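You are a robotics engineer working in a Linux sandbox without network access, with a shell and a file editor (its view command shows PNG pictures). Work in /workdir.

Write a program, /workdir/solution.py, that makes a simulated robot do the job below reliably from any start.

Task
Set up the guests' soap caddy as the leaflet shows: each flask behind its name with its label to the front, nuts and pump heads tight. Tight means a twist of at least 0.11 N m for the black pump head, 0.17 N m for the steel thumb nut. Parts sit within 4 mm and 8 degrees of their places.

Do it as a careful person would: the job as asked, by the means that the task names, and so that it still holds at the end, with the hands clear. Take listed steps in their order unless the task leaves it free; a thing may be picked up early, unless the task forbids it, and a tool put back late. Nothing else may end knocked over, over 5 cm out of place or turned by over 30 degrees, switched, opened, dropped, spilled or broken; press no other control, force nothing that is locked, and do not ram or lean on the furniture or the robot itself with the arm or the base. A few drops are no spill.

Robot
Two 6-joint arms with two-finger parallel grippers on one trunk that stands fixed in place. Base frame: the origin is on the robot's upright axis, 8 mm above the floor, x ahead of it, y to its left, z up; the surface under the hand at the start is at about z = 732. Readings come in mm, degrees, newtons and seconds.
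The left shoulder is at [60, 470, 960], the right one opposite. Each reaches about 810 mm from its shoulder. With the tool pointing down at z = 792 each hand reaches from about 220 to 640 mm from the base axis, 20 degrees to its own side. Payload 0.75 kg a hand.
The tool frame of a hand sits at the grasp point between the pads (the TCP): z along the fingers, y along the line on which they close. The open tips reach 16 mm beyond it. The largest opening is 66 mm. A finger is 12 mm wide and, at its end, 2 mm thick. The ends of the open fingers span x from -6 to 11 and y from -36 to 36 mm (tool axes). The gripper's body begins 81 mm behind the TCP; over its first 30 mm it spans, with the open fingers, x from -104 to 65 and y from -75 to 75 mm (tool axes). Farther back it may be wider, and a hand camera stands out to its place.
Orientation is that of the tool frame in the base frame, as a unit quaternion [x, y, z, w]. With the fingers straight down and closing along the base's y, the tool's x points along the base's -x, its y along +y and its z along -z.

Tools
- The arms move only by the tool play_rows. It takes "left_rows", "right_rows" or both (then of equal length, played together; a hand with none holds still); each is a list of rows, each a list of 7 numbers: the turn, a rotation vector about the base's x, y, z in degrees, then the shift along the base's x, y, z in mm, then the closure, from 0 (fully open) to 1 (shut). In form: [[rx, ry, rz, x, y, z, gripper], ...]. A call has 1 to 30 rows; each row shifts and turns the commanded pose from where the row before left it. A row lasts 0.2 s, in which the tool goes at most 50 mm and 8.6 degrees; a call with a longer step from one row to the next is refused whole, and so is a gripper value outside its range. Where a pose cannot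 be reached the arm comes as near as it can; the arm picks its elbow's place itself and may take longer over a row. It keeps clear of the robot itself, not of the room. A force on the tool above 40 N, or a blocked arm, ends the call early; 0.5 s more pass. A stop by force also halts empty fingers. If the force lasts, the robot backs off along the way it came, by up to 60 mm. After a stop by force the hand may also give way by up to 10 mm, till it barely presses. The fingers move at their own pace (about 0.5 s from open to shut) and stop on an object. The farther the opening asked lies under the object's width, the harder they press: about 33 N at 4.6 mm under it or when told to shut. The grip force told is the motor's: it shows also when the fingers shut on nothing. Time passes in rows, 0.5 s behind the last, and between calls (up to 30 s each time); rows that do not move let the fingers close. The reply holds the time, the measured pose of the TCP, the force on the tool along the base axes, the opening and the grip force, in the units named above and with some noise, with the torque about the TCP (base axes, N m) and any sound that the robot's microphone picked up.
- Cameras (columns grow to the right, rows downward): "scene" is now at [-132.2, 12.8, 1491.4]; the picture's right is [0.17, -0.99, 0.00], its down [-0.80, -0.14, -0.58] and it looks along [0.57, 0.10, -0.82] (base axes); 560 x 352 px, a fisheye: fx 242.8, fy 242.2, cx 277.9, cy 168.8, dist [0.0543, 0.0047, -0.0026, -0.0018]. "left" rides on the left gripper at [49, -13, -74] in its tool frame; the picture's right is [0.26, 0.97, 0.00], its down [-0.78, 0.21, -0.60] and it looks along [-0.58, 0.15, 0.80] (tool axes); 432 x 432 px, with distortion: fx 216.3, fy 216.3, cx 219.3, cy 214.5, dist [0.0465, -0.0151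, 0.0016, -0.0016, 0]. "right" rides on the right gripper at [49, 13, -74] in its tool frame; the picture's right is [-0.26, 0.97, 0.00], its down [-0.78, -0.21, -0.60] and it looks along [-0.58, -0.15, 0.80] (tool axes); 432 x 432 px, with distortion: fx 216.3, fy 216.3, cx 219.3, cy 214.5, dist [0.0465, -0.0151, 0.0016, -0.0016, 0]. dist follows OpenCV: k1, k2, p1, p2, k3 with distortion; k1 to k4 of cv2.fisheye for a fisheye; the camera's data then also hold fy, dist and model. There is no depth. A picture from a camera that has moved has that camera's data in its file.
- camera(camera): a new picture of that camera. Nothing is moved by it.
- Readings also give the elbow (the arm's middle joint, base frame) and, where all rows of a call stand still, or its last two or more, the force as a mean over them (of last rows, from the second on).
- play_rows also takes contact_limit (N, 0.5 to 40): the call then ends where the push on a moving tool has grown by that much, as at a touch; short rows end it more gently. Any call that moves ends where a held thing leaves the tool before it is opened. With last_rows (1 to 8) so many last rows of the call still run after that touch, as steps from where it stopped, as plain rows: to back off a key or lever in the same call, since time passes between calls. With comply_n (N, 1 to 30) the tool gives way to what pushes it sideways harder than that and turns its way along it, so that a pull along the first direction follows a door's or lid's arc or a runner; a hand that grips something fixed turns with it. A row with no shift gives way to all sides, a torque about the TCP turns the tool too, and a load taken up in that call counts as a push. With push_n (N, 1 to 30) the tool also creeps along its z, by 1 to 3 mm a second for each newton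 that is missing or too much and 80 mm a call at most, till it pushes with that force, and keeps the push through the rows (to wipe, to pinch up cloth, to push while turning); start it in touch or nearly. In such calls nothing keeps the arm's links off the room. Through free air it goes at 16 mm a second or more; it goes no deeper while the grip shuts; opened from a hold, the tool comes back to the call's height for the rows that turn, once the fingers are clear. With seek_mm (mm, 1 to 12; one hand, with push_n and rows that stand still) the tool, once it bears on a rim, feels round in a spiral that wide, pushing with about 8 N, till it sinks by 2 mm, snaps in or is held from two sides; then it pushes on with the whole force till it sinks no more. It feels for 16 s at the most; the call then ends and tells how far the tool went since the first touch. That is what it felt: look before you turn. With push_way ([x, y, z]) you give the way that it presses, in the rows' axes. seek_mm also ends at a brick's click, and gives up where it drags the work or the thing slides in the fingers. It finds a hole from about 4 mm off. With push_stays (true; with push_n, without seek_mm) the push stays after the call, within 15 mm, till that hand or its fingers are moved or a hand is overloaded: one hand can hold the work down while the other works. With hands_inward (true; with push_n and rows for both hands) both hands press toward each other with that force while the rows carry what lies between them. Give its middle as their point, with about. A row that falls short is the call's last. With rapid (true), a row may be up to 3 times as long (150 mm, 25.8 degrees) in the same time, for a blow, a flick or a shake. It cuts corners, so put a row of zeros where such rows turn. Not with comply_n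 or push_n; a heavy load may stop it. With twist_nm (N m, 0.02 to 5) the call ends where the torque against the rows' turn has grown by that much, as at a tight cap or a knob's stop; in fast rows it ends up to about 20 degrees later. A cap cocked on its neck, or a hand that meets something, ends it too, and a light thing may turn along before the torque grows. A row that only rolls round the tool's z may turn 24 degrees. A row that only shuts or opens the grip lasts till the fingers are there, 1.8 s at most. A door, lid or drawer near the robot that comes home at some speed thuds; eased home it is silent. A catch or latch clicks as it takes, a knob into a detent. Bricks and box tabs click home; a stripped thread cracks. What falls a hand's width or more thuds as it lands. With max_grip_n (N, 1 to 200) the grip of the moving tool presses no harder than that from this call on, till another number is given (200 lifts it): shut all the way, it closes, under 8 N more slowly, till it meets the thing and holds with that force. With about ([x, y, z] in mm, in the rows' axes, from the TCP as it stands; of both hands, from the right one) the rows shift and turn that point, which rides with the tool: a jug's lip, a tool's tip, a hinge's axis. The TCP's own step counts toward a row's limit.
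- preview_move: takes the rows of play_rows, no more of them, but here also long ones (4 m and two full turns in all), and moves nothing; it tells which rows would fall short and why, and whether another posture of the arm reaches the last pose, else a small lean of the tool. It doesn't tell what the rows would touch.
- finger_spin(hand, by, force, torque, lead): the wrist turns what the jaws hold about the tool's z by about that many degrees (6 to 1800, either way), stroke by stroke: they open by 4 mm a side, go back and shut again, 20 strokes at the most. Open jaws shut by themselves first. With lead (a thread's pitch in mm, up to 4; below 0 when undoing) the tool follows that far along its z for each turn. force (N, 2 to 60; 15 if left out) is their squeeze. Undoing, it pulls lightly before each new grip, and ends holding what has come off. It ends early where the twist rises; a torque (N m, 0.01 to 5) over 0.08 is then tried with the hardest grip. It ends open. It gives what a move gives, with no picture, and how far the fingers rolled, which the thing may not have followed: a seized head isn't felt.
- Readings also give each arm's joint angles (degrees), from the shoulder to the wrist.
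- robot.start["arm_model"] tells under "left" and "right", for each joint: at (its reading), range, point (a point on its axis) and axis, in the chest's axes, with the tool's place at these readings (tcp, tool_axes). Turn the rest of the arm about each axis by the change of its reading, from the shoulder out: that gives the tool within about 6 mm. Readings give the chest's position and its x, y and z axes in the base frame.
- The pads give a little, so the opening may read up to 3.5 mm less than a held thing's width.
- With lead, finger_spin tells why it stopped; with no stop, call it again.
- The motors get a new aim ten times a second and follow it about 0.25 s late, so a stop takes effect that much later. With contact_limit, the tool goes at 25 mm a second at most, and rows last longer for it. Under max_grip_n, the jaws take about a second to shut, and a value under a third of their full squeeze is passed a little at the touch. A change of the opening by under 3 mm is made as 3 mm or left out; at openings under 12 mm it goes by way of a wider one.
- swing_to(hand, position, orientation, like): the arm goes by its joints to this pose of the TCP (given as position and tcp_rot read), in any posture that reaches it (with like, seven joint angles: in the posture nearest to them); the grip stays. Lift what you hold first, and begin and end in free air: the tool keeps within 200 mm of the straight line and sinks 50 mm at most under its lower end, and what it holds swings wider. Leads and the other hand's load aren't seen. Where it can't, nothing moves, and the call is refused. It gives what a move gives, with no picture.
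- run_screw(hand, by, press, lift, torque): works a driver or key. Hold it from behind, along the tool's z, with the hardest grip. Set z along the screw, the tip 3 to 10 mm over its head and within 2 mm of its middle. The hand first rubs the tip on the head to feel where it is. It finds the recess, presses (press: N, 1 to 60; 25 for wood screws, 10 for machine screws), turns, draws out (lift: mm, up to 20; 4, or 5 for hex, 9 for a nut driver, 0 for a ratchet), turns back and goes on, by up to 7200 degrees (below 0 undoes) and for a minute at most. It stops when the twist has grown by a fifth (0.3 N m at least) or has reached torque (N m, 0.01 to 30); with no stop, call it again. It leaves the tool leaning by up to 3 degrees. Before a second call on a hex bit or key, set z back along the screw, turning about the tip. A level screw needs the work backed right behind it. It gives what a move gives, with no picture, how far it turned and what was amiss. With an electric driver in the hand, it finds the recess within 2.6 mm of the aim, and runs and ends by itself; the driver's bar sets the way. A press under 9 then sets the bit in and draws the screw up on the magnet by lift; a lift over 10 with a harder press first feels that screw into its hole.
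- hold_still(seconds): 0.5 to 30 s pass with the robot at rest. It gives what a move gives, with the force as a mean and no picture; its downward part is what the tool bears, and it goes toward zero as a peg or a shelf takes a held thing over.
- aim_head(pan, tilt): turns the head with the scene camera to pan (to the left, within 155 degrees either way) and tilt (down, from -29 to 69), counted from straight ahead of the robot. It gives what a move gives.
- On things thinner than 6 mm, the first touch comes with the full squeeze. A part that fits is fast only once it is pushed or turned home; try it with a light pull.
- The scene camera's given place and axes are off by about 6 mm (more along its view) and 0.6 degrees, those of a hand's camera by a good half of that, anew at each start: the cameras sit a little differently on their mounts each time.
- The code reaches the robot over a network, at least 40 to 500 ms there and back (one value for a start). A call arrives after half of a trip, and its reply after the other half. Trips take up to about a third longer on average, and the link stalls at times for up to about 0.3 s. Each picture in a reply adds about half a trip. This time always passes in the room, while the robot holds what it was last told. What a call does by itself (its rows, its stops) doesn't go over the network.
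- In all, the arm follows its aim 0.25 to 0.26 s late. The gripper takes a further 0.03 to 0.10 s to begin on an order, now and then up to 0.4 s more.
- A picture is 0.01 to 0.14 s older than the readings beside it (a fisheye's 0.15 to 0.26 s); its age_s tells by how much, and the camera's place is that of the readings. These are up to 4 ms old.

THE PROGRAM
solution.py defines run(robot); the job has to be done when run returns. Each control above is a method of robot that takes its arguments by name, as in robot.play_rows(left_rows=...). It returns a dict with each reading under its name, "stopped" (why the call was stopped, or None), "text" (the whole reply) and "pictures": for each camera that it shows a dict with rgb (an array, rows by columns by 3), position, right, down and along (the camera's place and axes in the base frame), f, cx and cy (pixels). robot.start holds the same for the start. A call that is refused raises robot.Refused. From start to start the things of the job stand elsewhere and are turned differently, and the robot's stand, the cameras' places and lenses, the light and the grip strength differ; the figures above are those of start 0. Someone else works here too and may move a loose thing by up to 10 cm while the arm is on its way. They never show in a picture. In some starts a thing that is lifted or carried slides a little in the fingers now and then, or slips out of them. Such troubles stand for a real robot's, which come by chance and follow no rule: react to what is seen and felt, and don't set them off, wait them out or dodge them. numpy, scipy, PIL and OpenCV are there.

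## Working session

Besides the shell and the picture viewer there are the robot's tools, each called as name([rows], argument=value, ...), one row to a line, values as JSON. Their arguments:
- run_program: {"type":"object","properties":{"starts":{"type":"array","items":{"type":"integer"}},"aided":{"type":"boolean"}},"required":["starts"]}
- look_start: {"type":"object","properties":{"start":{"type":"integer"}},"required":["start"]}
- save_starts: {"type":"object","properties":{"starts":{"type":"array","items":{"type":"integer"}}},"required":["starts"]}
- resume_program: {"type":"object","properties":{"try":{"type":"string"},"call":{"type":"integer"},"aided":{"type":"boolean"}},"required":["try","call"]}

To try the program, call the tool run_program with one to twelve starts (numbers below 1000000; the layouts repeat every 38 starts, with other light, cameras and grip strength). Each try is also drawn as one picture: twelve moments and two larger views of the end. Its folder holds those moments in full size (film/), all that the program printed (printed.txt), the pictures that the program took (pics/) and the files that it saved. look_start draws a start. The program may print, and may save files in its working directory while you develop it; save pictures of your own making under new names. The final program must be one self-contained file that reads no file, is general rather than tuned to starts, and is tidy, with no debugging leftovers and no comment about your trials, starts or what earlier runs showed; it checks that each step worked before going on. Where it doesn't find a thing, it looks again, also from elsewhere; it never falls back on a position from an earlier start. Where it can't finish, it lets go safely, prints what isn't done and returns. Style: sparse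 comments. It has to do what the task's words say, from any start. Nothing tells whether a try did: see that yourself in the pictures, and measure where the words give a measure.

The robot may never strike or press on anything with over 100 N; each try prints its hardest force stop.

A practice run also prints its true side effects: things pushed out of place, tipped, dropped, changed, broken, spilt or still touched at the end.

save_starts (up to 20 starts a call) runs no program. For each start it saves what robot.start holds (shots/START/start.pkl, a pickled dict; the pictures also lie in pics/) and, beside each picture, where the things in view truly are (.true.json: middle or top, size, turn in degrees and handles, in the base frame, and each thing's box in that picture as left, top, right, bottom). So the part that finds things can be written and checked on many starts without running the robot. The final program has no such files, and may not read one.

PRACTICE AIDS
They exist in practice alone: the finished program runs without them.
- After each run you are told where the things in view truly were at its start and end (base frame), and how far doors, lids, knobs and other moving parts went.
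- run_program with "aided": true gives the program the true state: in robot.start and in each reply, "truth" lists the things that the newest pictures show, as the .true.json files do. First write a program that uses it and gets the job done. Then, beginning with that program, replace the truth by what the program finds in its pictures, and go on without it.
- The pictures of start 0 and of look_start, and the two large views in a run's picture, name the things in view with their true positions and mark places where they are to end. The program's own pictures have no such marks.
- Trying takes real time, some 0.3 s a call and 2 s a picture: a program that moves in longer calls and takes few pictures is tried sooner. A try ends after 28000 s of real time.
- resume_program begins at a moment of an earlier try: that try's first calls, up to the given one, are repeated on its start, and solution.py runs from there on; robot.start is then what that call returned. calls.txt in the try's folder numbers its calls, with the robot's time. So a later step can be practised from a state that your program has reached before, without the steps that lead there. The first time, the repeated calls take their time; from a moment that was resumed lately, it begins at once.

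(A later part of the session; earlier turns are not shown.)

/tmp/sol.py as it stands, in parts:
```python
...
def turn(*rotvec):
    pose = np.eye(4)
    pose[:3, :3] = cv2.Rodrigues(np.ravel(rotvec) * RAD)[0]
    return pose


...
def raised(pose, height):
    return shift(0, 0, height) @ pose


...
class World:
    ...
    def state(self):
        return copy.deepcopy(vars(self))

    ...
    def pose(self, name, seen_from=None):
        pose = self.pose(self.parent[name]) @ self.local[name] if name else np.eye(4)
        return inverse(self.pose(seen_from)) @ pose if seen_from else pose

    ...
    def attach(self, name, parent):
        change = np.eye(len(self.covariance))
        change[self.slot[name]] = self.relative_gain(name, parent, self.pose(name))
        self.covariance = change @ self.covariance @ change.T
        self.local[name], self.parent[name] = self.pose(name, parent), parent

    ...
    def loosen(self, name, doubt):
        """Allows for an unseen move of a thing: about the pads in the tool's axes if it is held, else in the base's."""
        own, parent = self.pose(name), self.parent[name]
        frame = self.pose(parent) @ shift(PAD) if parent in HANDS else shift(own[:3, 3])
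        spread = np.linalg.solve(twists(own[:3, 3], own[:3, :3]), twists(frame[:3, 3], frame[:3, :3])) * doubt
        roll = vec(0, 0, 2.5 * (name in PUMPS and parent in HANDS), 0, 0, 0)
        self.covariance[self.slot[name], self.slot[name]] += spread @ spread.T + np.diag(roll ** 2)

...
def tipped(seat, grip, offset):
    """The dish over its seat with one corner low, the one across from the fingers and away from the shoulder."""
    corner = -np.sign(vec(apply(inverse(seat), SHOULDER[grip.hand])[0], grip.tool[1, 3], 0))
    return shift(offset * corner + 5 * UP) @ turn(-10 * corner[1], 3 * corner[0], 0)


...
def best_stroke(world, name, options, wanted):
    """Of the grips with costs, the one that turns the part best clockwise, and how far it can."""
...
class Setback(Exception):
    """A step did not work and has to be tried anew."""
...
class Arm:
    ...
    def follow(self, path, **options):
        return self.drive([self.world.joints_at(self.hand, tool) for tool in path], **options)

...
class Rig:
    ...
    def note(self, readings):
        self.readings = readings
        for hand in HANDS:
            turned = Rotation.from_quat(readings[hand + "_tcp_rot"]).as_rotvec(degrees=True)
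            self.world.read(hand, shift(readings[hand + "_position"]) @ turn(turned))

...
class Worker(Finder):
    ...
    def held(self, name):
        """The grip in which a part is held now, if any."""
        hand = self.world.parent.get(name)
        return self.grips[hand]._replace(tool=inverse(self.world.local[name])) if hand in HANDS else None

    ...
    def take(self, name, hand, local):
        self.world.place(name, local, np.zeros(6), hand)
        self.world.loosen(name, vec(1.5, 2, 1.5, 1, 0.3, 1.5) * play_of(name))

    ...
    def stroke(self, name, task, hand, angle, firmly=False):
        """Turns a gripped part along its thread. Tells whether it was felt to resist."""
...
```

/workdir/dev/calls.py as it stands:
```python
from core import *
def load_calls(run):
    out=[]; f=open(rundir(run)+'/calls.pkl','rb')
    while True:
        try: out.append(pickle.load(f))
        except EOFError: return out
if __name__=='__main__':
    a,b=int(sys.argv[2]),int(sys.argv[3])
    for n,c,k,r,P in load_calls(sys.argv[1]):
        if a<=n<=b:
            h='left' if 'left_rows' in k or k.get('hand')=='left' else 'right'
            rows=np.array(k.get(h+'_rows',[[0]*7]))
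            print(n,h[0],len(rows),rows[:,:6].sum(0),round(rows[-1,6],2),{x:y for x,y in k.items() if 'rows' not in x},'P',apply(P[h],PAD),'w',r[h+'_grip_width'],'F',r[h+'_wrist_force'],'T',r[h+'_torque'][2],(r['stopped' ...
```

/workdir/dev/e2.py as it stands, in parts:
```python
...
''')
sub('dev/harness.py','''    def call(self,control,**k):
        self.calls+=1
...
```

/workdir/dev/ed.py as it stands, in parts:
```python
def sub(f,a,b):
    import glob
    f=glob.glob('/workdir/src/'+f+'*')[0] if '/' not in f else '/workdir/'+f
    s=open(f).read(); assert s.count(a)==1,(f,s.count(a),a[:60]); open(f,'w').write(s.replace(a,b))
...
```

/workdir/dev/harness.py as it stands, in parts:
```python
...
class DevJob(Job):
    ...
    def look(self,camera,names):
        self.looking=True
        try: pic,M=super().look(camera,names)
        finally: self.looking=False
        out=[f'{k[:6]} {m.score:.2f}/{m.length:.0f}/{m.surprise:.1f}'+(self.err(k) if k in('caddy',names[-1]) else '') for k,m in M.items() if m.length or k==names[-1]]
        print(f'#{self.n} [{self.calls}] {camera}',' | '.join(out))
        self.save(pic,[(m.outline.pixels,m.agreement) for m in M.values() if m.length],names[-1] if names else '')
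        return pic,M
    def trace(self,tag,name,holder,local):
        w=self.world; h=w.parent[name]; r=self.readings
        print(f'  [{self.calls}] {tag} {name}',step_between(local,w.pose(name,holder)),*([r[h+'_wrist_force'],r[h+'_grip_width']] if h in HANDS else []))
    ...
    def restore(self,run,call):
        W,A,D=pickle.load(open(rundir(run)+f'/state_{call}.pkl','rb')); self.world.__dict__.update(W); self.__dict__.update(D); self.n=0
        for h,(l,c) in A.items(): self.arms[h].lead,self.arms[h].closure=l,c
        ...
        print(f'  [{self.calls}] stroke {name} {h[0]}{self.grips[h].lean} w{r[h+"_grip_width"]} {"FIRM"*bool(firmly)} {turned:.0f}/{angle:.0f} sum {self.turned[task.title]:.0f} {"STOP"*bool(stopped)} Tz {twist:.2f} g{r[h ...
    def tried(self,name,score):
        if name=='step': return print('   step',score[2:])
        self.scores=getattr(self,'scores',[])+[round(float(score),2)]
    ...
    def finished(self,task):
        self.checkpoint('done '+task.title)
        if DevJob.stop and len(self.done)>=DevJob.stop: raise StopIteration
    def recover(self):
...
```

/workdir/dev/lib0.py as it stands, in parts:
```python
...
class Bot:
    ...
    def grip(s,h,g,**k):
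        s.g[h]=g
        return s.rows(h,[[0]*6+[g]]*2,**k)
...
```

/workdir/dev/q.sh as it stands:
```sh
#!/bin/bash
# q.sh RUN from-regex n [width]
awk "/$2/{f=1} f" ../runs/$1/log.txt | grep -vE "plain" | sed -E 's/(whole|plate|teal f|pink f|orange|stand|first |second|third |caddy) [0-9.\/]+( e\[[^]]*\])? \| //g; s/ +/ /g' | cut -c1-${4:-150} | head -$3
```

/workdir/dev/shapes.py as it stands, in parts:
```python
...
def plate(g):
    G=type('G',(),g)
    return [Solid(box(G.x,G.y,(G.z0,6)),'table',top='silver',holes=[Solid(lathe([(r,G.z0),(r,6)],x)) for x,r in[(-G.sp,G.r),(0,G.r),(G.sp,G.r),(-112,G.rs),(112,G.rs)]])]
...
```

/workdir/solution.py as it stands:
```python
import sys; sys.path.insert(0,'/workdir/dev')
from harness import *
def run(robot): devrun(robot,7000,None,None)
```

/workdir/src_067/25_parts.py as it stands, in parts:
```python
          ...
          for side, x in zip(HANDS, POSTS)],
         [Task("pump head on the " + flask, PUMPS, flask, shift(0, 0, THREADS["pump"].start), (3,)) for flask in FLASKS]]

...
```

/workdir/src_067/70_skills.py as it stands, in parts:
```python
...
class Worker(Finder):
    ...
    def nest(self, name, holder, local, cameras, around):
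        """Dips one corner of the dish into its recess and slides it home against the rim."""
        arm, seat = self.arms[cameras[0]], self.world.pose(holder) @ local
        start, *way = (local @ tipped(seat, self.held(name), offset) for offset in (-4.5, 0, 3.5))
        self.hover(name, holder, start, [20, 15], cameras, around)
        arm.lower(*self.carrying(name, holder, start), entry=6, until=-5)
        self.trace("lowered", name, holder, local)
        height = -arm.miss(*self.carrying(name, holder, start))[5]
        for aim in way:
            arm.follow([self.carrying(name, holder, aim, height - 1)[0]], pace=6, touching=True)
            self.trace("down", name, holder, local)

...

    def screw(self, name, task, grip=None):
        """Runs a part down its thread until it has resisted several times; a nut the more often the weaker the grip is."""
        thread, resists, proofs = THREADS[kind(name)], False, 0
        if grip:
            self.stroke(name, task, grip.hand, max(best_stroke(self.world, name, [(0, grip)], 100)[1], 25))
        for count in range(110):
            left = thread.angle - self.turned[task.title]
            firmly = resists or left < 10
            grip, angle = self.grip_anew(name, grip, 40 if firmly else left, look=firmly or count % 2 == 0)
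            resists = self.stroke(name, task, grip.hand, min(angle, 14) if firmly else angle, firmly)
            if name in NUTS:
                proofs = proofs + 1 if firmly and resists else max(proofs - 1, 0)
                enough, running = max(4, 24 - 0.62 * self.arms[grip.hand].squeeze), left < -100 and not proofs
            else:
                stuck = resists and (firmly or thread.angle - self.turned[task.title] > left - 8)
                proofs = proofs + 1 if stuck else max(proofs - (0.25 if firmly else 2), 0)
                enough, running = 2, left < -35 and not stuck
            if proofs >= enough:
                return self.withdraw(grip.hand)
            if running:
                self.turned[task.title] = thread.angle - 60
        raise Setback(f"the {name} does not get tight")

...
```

```bash
cd /workdir; sed -n 200,330p src/50_arms.py; cat src/40_world.py; cat dev/mkdev.sh dev/ed.py
```

```text
        self.note(getattr(self.robot, control)(**arguments))
        return self.readings["stopped"]

    def snap(self, camera):
        return Picture(camera, self.robot.camera(camera=camera)["pictures"][camera], self.readings)

    def load(self, hand):
        return next(iter(self.world.children(hand)), None)

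    def travel(self, hand, goal):
        world, arm, partner, load = self.world, self.arms[hand], self.arms[other(hand)], self.load(hand)
        if norm(step_between(arm.tool, goal)) < 12:
            return
        room = Room(world, [load], [arm_points(partner.hand, partner.tool, partner.opening)])
        bulk = Bulk(arm.opening, apply(world.local[load], CORNERS[load]) if load else None)
        way = route(world, room, bulk, hand, goal)
        if way is None:
            raise Setback(f"no clear way for the {hand} hand")
        stopped = arm.drive(way, pace=25 if load else 35)
        if stopped:
            raise Setback(stopped)

    def park(self, *hands):
        for hand in hands:
            if norm(step_between(self.arms[hand].tool, park_pose(hand))) > 40:
                self.travel(hand, park_pose(hand))

    def vantages(self, hand, points, subject=None):
        """Poses of a free hand from which its camera sees the points, with costs and directions of view."""
        world, partner, middle = self.world, self.arms[other(hand)], np.mean(points, axis=0)
        room = Room(world, more=[arm_points(partner.hand, raised(partner.tool, k), FULL_OPENING) for k in (0, -50)])
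        bulk, bodies = bulk_for(FULL_OPENING), self.bodies(hand, subject)[bool(subject):]
        for turned, lean, distance in itertools.product(range(-120, 121, 20), (0, 20, 35, 50, 62), (130, 170, 220, 280, 360)):
            bearing = heading(middle - SHOULDER[hand]) + turned
            tool = shift(middle) @ spin(bearing) @ turn(0, -lean, 0) @ DOWNWARD @ shift(0.2 * distance - 32, 0, -distance)
            cost = world.strain(hand, tool)
            if cost < 1.5 and room.gaps(bulk, tool).min() > 30 and abs(backed(tool, HAND_LENGTH)[1, 3]) < 640:
                eye = apply(tool, CAMERA_MOUNT[hand][:3, 3])
                hidden = cast(bodies, eye, unit(points - eye))[0] < norm(points - eye, axis=1) - 10
                cost += 4 * hidden.mean() + distance / 120 + abs(lean - 45) / 50 + (turned / 90) ** 2
                yield cost, hand, tool, unit(middle - eye)

    def bodies(self, camera, *first):
        names = sorted(self.world.things(), key=lambda name: name not in first)
        bodies = [(SHAPES[name], self.world.pose(name)) for name in names] + [(PLATFORM, np.eye(4))]
        for hand, arm in self.arms.items():
            if hand != camera:
                frames = arm_frames(hand, joints_for(hand, arm.tool))
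                bodies += finger_bodies(arm.tool, arm.opening) + [(HAND, arm.tool), (LINK, frames[1]), (LINK, frames[2])]
        return bodies

    def picture(self, camera):
        picture = self.snap(camera)
        if camera in HANDS:
            self.align(picture)
            picture.cover(finger_bodies(self.world.pose(camera), self.arms[camera].opening), 3)
        else:
            self.world.place("scene camera", picture.pose, (0.6, 0.6, 0.6, 5, 5, 8))
        return picture

    def align(self, picture):
        if picture.camera in HANDS:
            self.world.read(picture.camera, picture.given_pose @ inverse(self.mounts[picture.camera]))
        picture.pose = self.world.pose(picture.camera + " camera")

    def recalled(self, pictures):
        """Goes through earlier pictures, with the arms in the filter put where they were for each."""
        latest = self.readings
        for picture in pictures:
            self.note(picture.readings)
            self.align(picture)
            yield picture
        self.note(latest)

    def gauge_camera(self, hand):
        """Finds a hand camera's place on its mount from the fingers in its picture."""
        world, name = self.world, hand + " camera"
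        picture = self.snap(hand)
        self.mounts[hand] = world.local[name] = inverse(world.reading[hand]) @ picture.given_pose
        picture.pose, tool = world.pose(name), world.pose(hand)
        match = Match(picture, finger_bodies(tool, self.arms[hand].opening), tool, world.doubt(hand, name, tool), 2)
        if match.score > 0.3:
            world.correct(world.relative_gain(hand, name, tool), match.information, match.evidence)
        return match.score > 0.3

    def match(self, picture, name, *borne):
        camera, pose = picture.camera + " camera", self.world.pose(name)
        picture.pose, doubt = self.world.pose(camera), self.world.doubt(name, camera, pose)
        bodies = self.bodies(picture.camera, name, *borne)
        match = Match(picture, bodies, pose, doubt, 1 + len(borne))
        if name == "dish" and self.world.parent[name] == "caddy":
            match.score *= gleam(picture, bodies[1:], match.pose)
        return match

    def accept(self, picture, name, match, weight=1):
        camera = picture.camera + " camera"
        gain = self.world.relative_gain(name, camera, self.world.pose(name))
        self.world.correct(gain, weight * match.information, weight * match.evidence)
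        picture.pose = self.world.pose(camera)

    def match_leniently(self, picture, name, *borne):
        """Allows for a slip or a nudge if that makes a thing fit much better."""
        world, match = self.world, self.match(picture, name, *borne)
        if match.length > 20 and match.score < 0.6 and world.parent[name] in ("table", "rest", *HANDS):
            covariance = world.covariance.copy()
            slip = (2, 7, 1, 2, 0.3, 1.5) if name in ("dish", "plate") else vec(2, 9, 2, 5, 0.3, 6) * play_of(name)
            world.loosen(name, slip if world.parent[name] in HANDS else (0, 0, 4, 7, 7, 0))
            second = self.match(picture, name, *borne)
            if second.score > max(match.score + 0.15, 0.45) and second.length > 0.7 * match.length:
                return second
            world.covariance = covariance
        return match

    def fit(self, picture, name, lenient=True):
        """Corrects a thing's pose by the picture."""
        match = (self.match_leniently if lenient else self.match)(picture, name)
        if fits(name, match):
            self.accept(picture, name, match)
            if name in FLASKS and self.world.parent.get("plate") != "caddy":
                self.world.note_label(name, label_signs(picture, self.bodies(picture.camera, name), name))
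        return match

    def look(self, camera, names):
        """Takes a picture, finds the caddy as a whole, since any touch may drag it, and then fits each thing."""
        picture, matches = self.picture(camera), {}
        if "caddy" in self.world.local:
            whole = matches["whole"] = self.match_leniently(picture, *self.world.family("caddy"))
            if fits("caddy", whole):
                self.accept(picture, "caddy", whole, 0.05)
        return picture, matches | {name: self.fit(picture, name, lenient=name != "caddy") for name in names}
# ---------------------------------------------------------------- where everything is

FREE = 1e3
ARM_DOUBT = vec(1, 0.8, 0.8, 3, 1.3, 1.5, 0.5, 0.5, 0.5, 4, 4, 4)
HAND_DOUBT = vec(0.25, 0.25, 0.2, 0.8, 0.8, 0.8)


class World:
    """A Kalman filter over a tree of frames. Each frame has six errors: turns and shifts in its own axes."""

    def __init__(self):
        names = ["table", "scene camera", *SHAPES]
        names += [hand + piece for hand in HANDS for piece in (" joints", " shoulder", "", " camera")]
        self.slot = {name: slice(6 * k, 6 * k + 6) for k, name in enumerate(names)}
        self.covariance = np.zeros((6 * len(names),) * 2)
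        self.local, self.parent = {}, {}
        self.offsets = {hand: np.zeros(6) for hand in HANDS}
        self.reading, self.bent, self.labels, self.table_edge = {}, {}, {}, None
        self.place("table", shift(0, 0, 735), (0.03, 0.03, 0.01, 0.01, 0.01, 12))
        for hand in HANDS:
            self.place(hand + " shoulder", shift(SHOULDER[hand]), ARM_DOUBT[6:])
            self.place(hand + " joints", np.eye(4), ARM_DOUBT[:6], hand + " shoulder")
            self.place(hand, np.eye(4), HAND_DOUBT, hand + " joints")
            self.place(hand + " camera", CAMERA_MOUNT[hand], (0.4, 0.4, 0.4, 2.5, 2.5, 4.5), hand)

    def place(self, name, local, doubt, parent=None):
        slot = self.slot[name]
        self.local[name], self.parent[name] = local, parent
        self.covariance[slot], self.covariance[:, slot] = 0, 0
        self.covariance[slot, slot] = np.diag(np.square(doubt))

    def forget(self, name):
        for child in self.children(name):
            self.forget(child)
        for record in (self.local, self.parent, self.labels):
            record.pop(name, None)

    def state(self):
        return copy.deepcopy(vars(self))

    def restore(self, state):
        vars(self).update(copy.deepcopy(state))

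    def things(self):
        return [name for name in SHAPES if name in self.local]

    def children(self, name):
        return [thing for thing in self.things() if self.parent[thing] == name]

    def family(self, name):
        return [name] + [thing for child in self.children(name) for thing in self.family(child)]

    def pose(self, name, seen_from=None):
        pose = self.pose(self.parent[name]) @ self.local[name] if name else np.eye(4)
        return inverse(self.pose(seen_from)) @ pose if seen_from else pose

    def gain(self, name):
        """The frame's twist for each error."""
        if name is None:
            return np.zeros((6, len(self.covariance)))
        gain, pose = self.gain(self.parent[name]), self.pose(name)
        gain[:, self.slot[name]] = self.bent[name] if name in self.bent else twists(pose[:3, 3], pose[:3, :3])
        return gain

    def relative_gain(self, name, other, frame):
        return np.linalg.solve(twists(frame[:3, 3], frame[:3, :3]), self.gain(name) - self.gain(other))

    def doubt(self, name, other, frame):
        gain = self.relative_gain(name, other, frame)
        return gain @ self.covariance @ gain.T

    def attach(self, name, parent):
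        change = np.eye(len(self.covariance))
        change[self.slot[name]] = self.relative_gain(name, parent, self.pose(name))
        self.covariance = change @ self.covariance @ change.T
        self.local[name], self.parent[name] = self.pose(name, parent), parent

    def note_label(self, flask, signs):
        """Adds up the signs of a label on a flask's four faces, and makes the likeliest face its front."""
        signs = self.labels.get(flask, vec(0.01, 0, 0, 0)) + signs
        face, change, slot = signs.argmax(), np.eye(len(self.covariance)), self.slot[flask]
        change[slot, slot] = np.kron(np.eye(2), spin(-90 * face)[:3, :3])
        self.covariance = change @ self.covariance @ change.T
        self.local[flask], self.labels[flask] = self.local[flask] @ spin(90 * face), np.roll(signs, -face)

    def loosen(self, name, doubt):
        """Allows for an unseen move of a thing: about the pads in the tool's axes if it is held, else in the base's."""
        own, parent = self.pose(name), self.parent[name]
        frame = self.pose(parent) @ shift(PAD) if parent in HANDS else shift(own[:3, 3])
        spread = np.linalg.solve(twists(own[:3, 3], own[:3, :3]), twists(frame[:3, 3], frame[:3, :3])) * doubt
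        roll = vec(0, 0, 2.5 * (name in PUMPS and parent in HANDS), 0, 0, 0)
        self.covariance[self.slot[name], self.slot[name]] += spread @ spread.T + np.diag(roll ** 2)

    def correct(self, gain, information, evidence):
        """Takes in a measurement of gain @ errors, in information form."""
        cross = self.covariance @ gain.T
        weight = cross @ np.linalg.inv(np.eye(len(gain)) + information @ gain @ cross)
        self.covariance -= weight @ information @ cross.T
        self.covariance = (self.covariance + self.covariance.T) / 2
        errors = weight @ evidence
        for name in self.local:
            step = errors[self.slot[name]]
            self.local[name] = self.local[name] @ shift(step[3:]) @ turn(step[:3])
        for hand in HANDS:
            self.offsets[hand] += errors[self.slot[hand + " joints"]]
            self.read(hand, self.reading[hand])

    def pin(self, name, other, local, doubt):
        """Takes in that the thing has this pose in the other's frame, with these doubts along the pose's axes."""
        step = step_between(inverse(local) @ self.pose(name, other), np.eye(4))
        frame = self.pose(other) @ local @ shift(-step[3:])
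        information = np.diag(1 / np.square(doubt))
        self.correct(self.relative_gain(name, other, frame), information, information @ step)

    def read(self, hand, reading):
        """Takes in a new reading; the part of the hand's error that no offset explains changes with the way gone."""
        way = step_between(self.reading.get(hand, reading), reading)
        kept, slot = np.exp(-norm(way[:3]) / 90 - norm(way[3:]) / 300), self.slot[hand]
        self.covariance[slot] *= kept
        self.covariance[:, slot] *= kept
        self.covariance[slot, slot] += np.diag(HAND_DOUBT ** 2) * (1 - kept ** 2)
        self.local[hand] = nudged(np.eye(4), kept * step_between(np.eye(4), self.local[hand]))
        joints = joints_for(hand, reading)
        frames = arm_frames(hand, joints + self.offsets[hand])
        self.local[hand + " joints"] = shift(-SHOULDER[hand]) @ frames[-1] @ inverse(arm_frames(hand, joints)[-1]) @ reading
        self.reading[hand], self.bent[hand + " joints"] = reading, joint_twists(frames)

    def unbent(self, hand, tool):
        return shift(SHOULDER[hand]) @ inverse(self.local[hand + " shoulder"]) @ tool @ inverse(self.local[hand])

    def joints_at(self, hand, tool):
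        """What the joints read when the tool truly has this pose."""
        return joints_for(hand, self.unbent(hand, tool)) - self.offsets[hand]

    def within_reach(self, hand, tool, span=584):
        """The tool pose, drawn toward the shoulder if the wrist is too far from it."""
        wrist = apply(self.unbent(hand, tool), -HAND_LENGTH * UP) - SHOULDER[hand]
        excess = norm(wrist[:2]) - np.sqrt(max(span ** 2 - wrist[2] ** 2, 1))
        return shift(*(-max(excess, 0) * unit(wrist[:2])), 0) @ tool

    def tool_at(self, hand, joints):
        plain = arm_frames(hand, joints + self.offsets[hand])[-1]
        return self.local[hand + " shoulder"] @ shift(-SHOULDER[hand]) @ plain @ self.local[hand]

    def strain(self, hand, tool):
        """A cost that grows near the joints' limits."""
        joints = self.joints_at(hand, tool)
        margin = np.minimum(joints - JOINT_LOW, JOINT_HIGH - joints)
        return np.sum(np.maximum(1 - margin / vec(5, 6, 16, 10, 10, 6), 0) ** 2 + BLOCKED * (margin < 0), axis=-1)
#!/bin/bash
# mkdev.sh [resume-tuple]
cat > /workdir/solution.py <<EOT
import sys; sys.path.insert(0,'/workdir/dev')
from harness import *
def run(robot): devrun(robot,${2:-7000},${1:-None},${3:-None})
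EOT
def sub(f,a,b):
    import glob
    f=glob.glob('/workdir/src/'+f+'*')[0] if '/' not in f else '/workdir/'+f
    s=open(f).read(); assert s.count(a)==1,(f,s.count(a),a[:60]); open(f,'w').write(s.replace(a,b))
def swap(f,a,b,new):
    """replace from a up to (not including) b"""
    import glob
    f=glob.glob('/workdir/src/'+f+'*')[0] if '/' not in f else '/workdir/'+f
    s=open(f).read(); i=s.index(a); j=s.index(b,i+1) if b else len(s); open(f,'w').write(s[:i]+new+s[j:])
```

```bash
cd /workdir/dev; cat > e16.py <<'E'
from ed import *
sub('25','THREADS["pump"].start), (3,))','THREADS["pump"].start), (0,))')
sub('70','''        """Dips one corner of the dish into its recess and slides it home against the rim."""
        arm, seat = self.arms[cameras[0]], self.world.pose(holder) @ local
        start, *way = (local @ tipped(seat, self.held(name), offset) for offset in (-4.5, 0, 3.5))
''','''        """Dips one corner of the dish into its recess and slides it home, against one rim and the other in turn."""
        arm, seat = self.arms[cameras[0]], self.world.pose(holder) @ local
        offsets = (-4.5, -4.5), (0, 0), (3.5, 1), (2, 4), (4.5, 2)
        start, *way = (local @ tipped(seat, self.held(name), vec(*offset, 0)) for offset in offsets)
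''')
sub('70','''            self.stroke(name, task, grip.hand, max(best_stroke(self.world, name, [(0, grip)], 100)[1], 25))
''','''            self.stroke(name, task, grip.hand, max(best_stroke(self.world, name, [(0, grip)], 100)[1], 25))
            if name in NUTS and self.comes_off(name, grip.hand):
                raise Setback(f"the {name} has not taken on its thread")
''')
sub('70','''    def screw(self, name, task, grip=None):''','''    def comes_off(self, name, hand):
        """Pulls lightly at a nut and looks whether it leaves the plate. If it does, it stays in the hand."""
        world, arm, heights = self.world, self.arms[hand], []
        kept, start, local = world.state(), arm.tool, world.pose(name, hand)
        world.attach(name, hand)
        for rise in (0, 8):
            arm.follow([raised(start, rise)], pace=4, touching=True)
            world.loosen("caddy", (0.5, 0.5, 0.3, 0.5, 0.5, 3))
            world.loosen(name, (0.1, 0.3, 0.1, 1.5, 0.1, 1.5))
            self.look(hand, ["plate", name])
            heights.append(world.pose(name, "plate")[2, 3])
            self.trace("pulled", name, "plate", np.eye(4))
        world.restore(kept)
        self.note(self.readings)
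        if loose := heights[1] > heights[0] + 3.5:
            self.take(name, hand, local)
        else:
            arm.follow([raised(start, -1)], pace=4, touching=True)
        return loose

    def screw(self, name, task, grip=None):''')
sub('dev/harness.py','''    def tried(self,name,score):''','''        if DevJob.stop=='pull' and self.turned[task.title]>130: raise StopIteration
    def tried(self,name,score):''')
sub('dev/harness.py',"if DevJob.stop and len(self.done)>=DevJob.stop","if DevJob.stop and DevJob.stop!='pull' and len(self.done)>=DevJob.stop")
E
python3 e16.py; grep -n "self.turned" ../src/*.py | cut -c1-170; ./mkdev.sh "('067_start449',272)" 1500 "'pull'"
```

```text
../src/70_skills.py:6:        self.grips, self.turned, self.shunned = {}, {}, []
../src/70_skills.py:28:        marks = [k for k in dict.fromkeys(("plate" if self.turned else "caddy", "stand", *others)) if k in world.local]
../src/70_skills.py:251:        self.turned[task.title] += turned
../src/70_skills.py:253:        sunk = thread.pitch * min(self.turned[task.title], thread.angle) / 360
../src/70_skills.py:292:            left = thread.angle - self.turned[task.title]
../src/70_skills.py:300:                stuck = resists and (firmly or thread.angle - self.turned[task.title] > left - 8)
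../src/70_skills.py:306:                self.turned[task.title] = thread.angle - 60
../src/80_job.py:34:        begun = [k for step in STEPS for k in step if k.title in self.turned and k.title != task.title]
../src/80_job.py:55:        if not (self.is_on(name, task) and (task.title in self.turned or np.all(self.miss(name, task) < (4, 7, 3.5, 3)))):
../src/80_job.py:56:            self.turned.pop(task.title, None)
../src/80_job.py:65:            self.turned.setdefault(task.title, 0)
```

resume_program(try="067_start449", call=272, aided=true)

```text
start 449: the program ran to its end; ended at 641 s after 69 calls; force stops 0; side effects: none; picture: runs/068_start449/film.png
truly, at the start (base frame, mm): black bottle caddy middle [405.0, 79.0, 821.0], turned -100.0 degrees; steel drip dish middle [546.0, 174.0, 755.0], turned 100.0 degrees; teal shampoo flask middle [361.0, 287.0, 819.0], turned -124.0 degrees; pink conditioner flask middle [564.0, 343.0, 819.0], turned 67.0 degrees; orange shower gel flask middle [465.0, 326.0, 819.0], turned -98.0 degrees; silver lock plate middle [253.0, 46.0, 765.0], turned -77.0 degrees; steel thumb nut middle [306.0, -158.0, 755.0], turned -87.0 degrees; steel thumb nut middle [382.0, -128.0, 755.0], turned -129.0 degrees; black pump head middle [506.0, -143.0, 837.0], turned -116.0 degrees; black pump head middle [479.0, -199.0, 837.0], turned -116.0 degrees; black pump head middle [453.0, -255.0, 837.0], turned -116.0 degrees; grey drying stand middle [486.0, -202.0, 805.0], turned -116.0 degrees; grey plate rest middle [253.0, 46.0, 755.0], turned -77.0 degrees
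truly, at the end (base frame, mm): black bottle caddy middle [405.0, 79.0, 821.0], turned -100.0 degrees; steel drip dish middle [375.0, 83.0, 765.0], turned -99.0 degrees; teal shampoo flask middle [441.0, 137.0, 829.0], turned -100.0 degrees; pink conditioner flask middle [430.0, 74.0, 829.0], turned -100.0 degrees; orange shower gel flask middle [418.0, 14.0, 829.0], turned -99.0 degrees; silver lock plate middle [429.0, 75.0, 882.0], turned 80.0 degrees; steel thumb nut middle [306.0, -158.0, 755.0], turned -87.0 degrees; steel thumb nut middle [448.0, 185.0, 898.0], turned -130.0 degrees; black pump head middle [506.0, -143.0, 837.0], turned -116.0 degrees; black pump head middle [479.0, -199.0, 837.0], turned -116.0 degrees; black pump head middle [453.0, -255.0, 837.0], turned -116.0 degrees; grey drying stand middle [486.0, -202.0, 805.0], turned -116.0 degrees

pecks 1 moves 1 cpu 5 di te pi or lo
```

```bash
cd /workdir/dev; ./q.sh 068_start449 'lowered' 30 200; timeout 100 python3 calls.py 068_start449 306 330 | cut -c1-200; cat t19.py
```

```text
 [307] lowered first nut [-0.6 0.3 -0.2 0. -0. -0.1] [-4.1, 2.1, 1.9] 23.0
#10 [309] left first 0.70/228/1.0 e[133.3 2.2 2.2 -1. ]
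#11 [310] right first 0.61/150/0.6 e[133.3 2. 2.1 -0.9]
 [310] down first nut [-0.3 0.1 0.1 0. 0.2 -0.6] [4.6, 0.7, 2.5] 23.0
 [312] stroke first nut l45 w23.0 45/45 sum 45 Tz 0.09 g22 y[148] F [-14. 7. 0.] pad [-2.4 4.9 15.5]
#12 [314] left first 0.81/226/1.6 e[178.3 1.6 2.5 -1.1]
 [314] pulled first nut [ -0.3 -0.4 30.4 -112.4 -0.6 11.9] [-13.6, 6.4, 0.5] 23.0
#13 [316] left first 0.80/216/1.2 e[178.5 1.6 3. -1. ]
 [316] pulled first nut [ -0.8 -0. 30.6 -112.8 -0.5 12. ] [-4.8, -1.5, -13.6] 23.0
#14 [323] left first 0.68/334/0.8 e[178.4 1.2 3.2 -0.4]
 [332] stroke first nut l0 w23.0 243/242 sum 287 Tz 0.04 g22 y[30] F [ 8. -6. -0.] pad [ 0.6 0.4 12.5]
Not done: left thumb nut, right thumb nut, pump head on the teal flask, pump head on the pink flask, pump head on the orange flask
** CHECKPOINT 340 t 640.6 cpu 5 end
306 l 3 [-0.1  0.2  0.   0.  -1.  -2.2] 1.0 {} P [450.8 192.6 908.6] w 23.0 F [-0.8, 1.0, 2.5] T -0.14 
307 l 3 [ 0.1  0.1  0.   0.2 -0.3 -2.7] 1.0 {} P [451.  192.2 905.4] w 23.0 F [-4.1, 2.1, 1.9] T -0.07 
308 l 4 [-0.9 -2.1  0.4  1.4  1.2 11.3] 1.0 {} P [451.1 192.2 905.4] w 23.0 F [4.6, 0.7, 2.5] T -0.22 
311 r 28 [ -23.6   40.8  -60.3 -131.1 -524.7   98.2] 0.0 {} P [ 263.1 -407.3 1088.4] w 65.9 F [4.9, 2.2, 1.8] T 0.05 
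312 l 8 [  1.1   1.2 -45.6   4.7  -6.5  -9.9] 1.0 {'twist_nm': 0.1} P [453.7 190.7 904.8] w 23.0 F [-14.0, 6.8, 0.4] T 0.09 
313 l 3 [ 0. -0.  0. -0. -0.  0.] 1.0 {} P [453.7 190.7 904.8] w 23.0 F [-13.6, 6.4, 0.5] T 0.09 
315 l 10 [-1.1 -1.5  0.8  0.7  1.5 28.1] 1.0 {} P [453.5 190.6 905.3] w 23.0 F [-4.8, -1.5, -13.6] T 0.13 
317 l 5 [-0.1 -0.1  0.2 -0.1 -0.1 -8.7] 1.0 {} P [453.7 190.7 905.2] w 23.0 F [6.5, -2.5, -5.2] T -0.06 
318 l 3 [0. 0. 0. 0. 0. 0.] 0.44 {} P [455.1 189.9 906.4] w 37.0 F [13.0, -5.1, 0.8] T -0.18 
319 l 7 [ 1.5  2.6 -0.2 30.8 23.9 21.5] 0.44 {} P [485.4 213.8 943.7] w 37.0 F [-15.8, 3.8, -2.8] T 0.09 
320 l 3 [0. 0. 0. 0. 0. 0.] 0.44 {} P [485.4 213.8 943.7] w 37.0 F [-14.7, 4.4, -2.5] T 0.09 
321 l 30 [ 76.5  10.2 145.1 -34.3 -26.6  26.5] 0.44 {} P [452.8 188.  958.2] w 37.0 F [10.8, -6.6, 3.0] T -0.04 
322 l 6 [ 3.5 -5.1 30.8 -5.3 -0.3  7.5] 0.44 {} P [451.1 185.9 965.6] w 37.0 F [9.1, -6.4, 1.8] T -0.04 
324 l 3 [-0.8 -0.1  0.5 -0.6  3.3 -6.4] 0.44 {} P [449.1 187.9 959.6] w 37.0 F [8.8, -6.3, 0.1] T 0.0 
325 l 10 [  1.8   1.9  -0.2   1.2   0.7 -77.2] 0.44 {} P [448.7 189.6 900.4] w 37.0 F [2.8, -1.4, 2.9] T -0.01 
326 l 4 [-1.7 -2.  -0.   1.4 -4.4 23.9] 0.44 {} P [447.8 189.  902. ] w 37.0 F [0.4, -1.3, -2.6] T -0.04 
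327 l 3 [-0.4 -0.6  0.1  2.1 -1.4  0.1] 0.44 {} P [449.6 187.2 902.8] w 37.0 F [1.9, -0.3, -2.8] T 0.02 
328 l 3 [ 0.5  0.3  0.1 -0.1  3.2 -0.1] 0.44 {} P [450.  187.5 903.3] w 37.0 F [4.8, -3.0, -1.1] T 0.0 
329 l 3 [-0.1  0.3  0.2 -1.1 -0.2 -0. ] 0.44 {} P [449.6 187.9 903.2] w 37.0 F [3.0, -1.1, -2.0] T 0.0 
330 l 3 [0. 0. 0. 0. 0. 0.] 1.0 {} P [449.5 187.9 903.4] w 23.0 F [1.6, -1.7, -2.1] T 0.01 
from core import *
S=loadshots(rundir(sys.argv[1])+'/shots.pkl')
for i in eval(sys.argv[2]):
    s=S[i]; P=s['poses']
    print(i,s['tag'],'est',P[sys.argv[3]][:3,3] if sys.argv[3] in P else None,'hand',P['right'][:3,3],[ (np.array(t['centre']),t.get('size')) for t in s['truth'] if 'nut' in t['name']])
```

```bash
cd /workdir/dev; ./mkdev.sh None 3000 1
```

```text
(no output)
```

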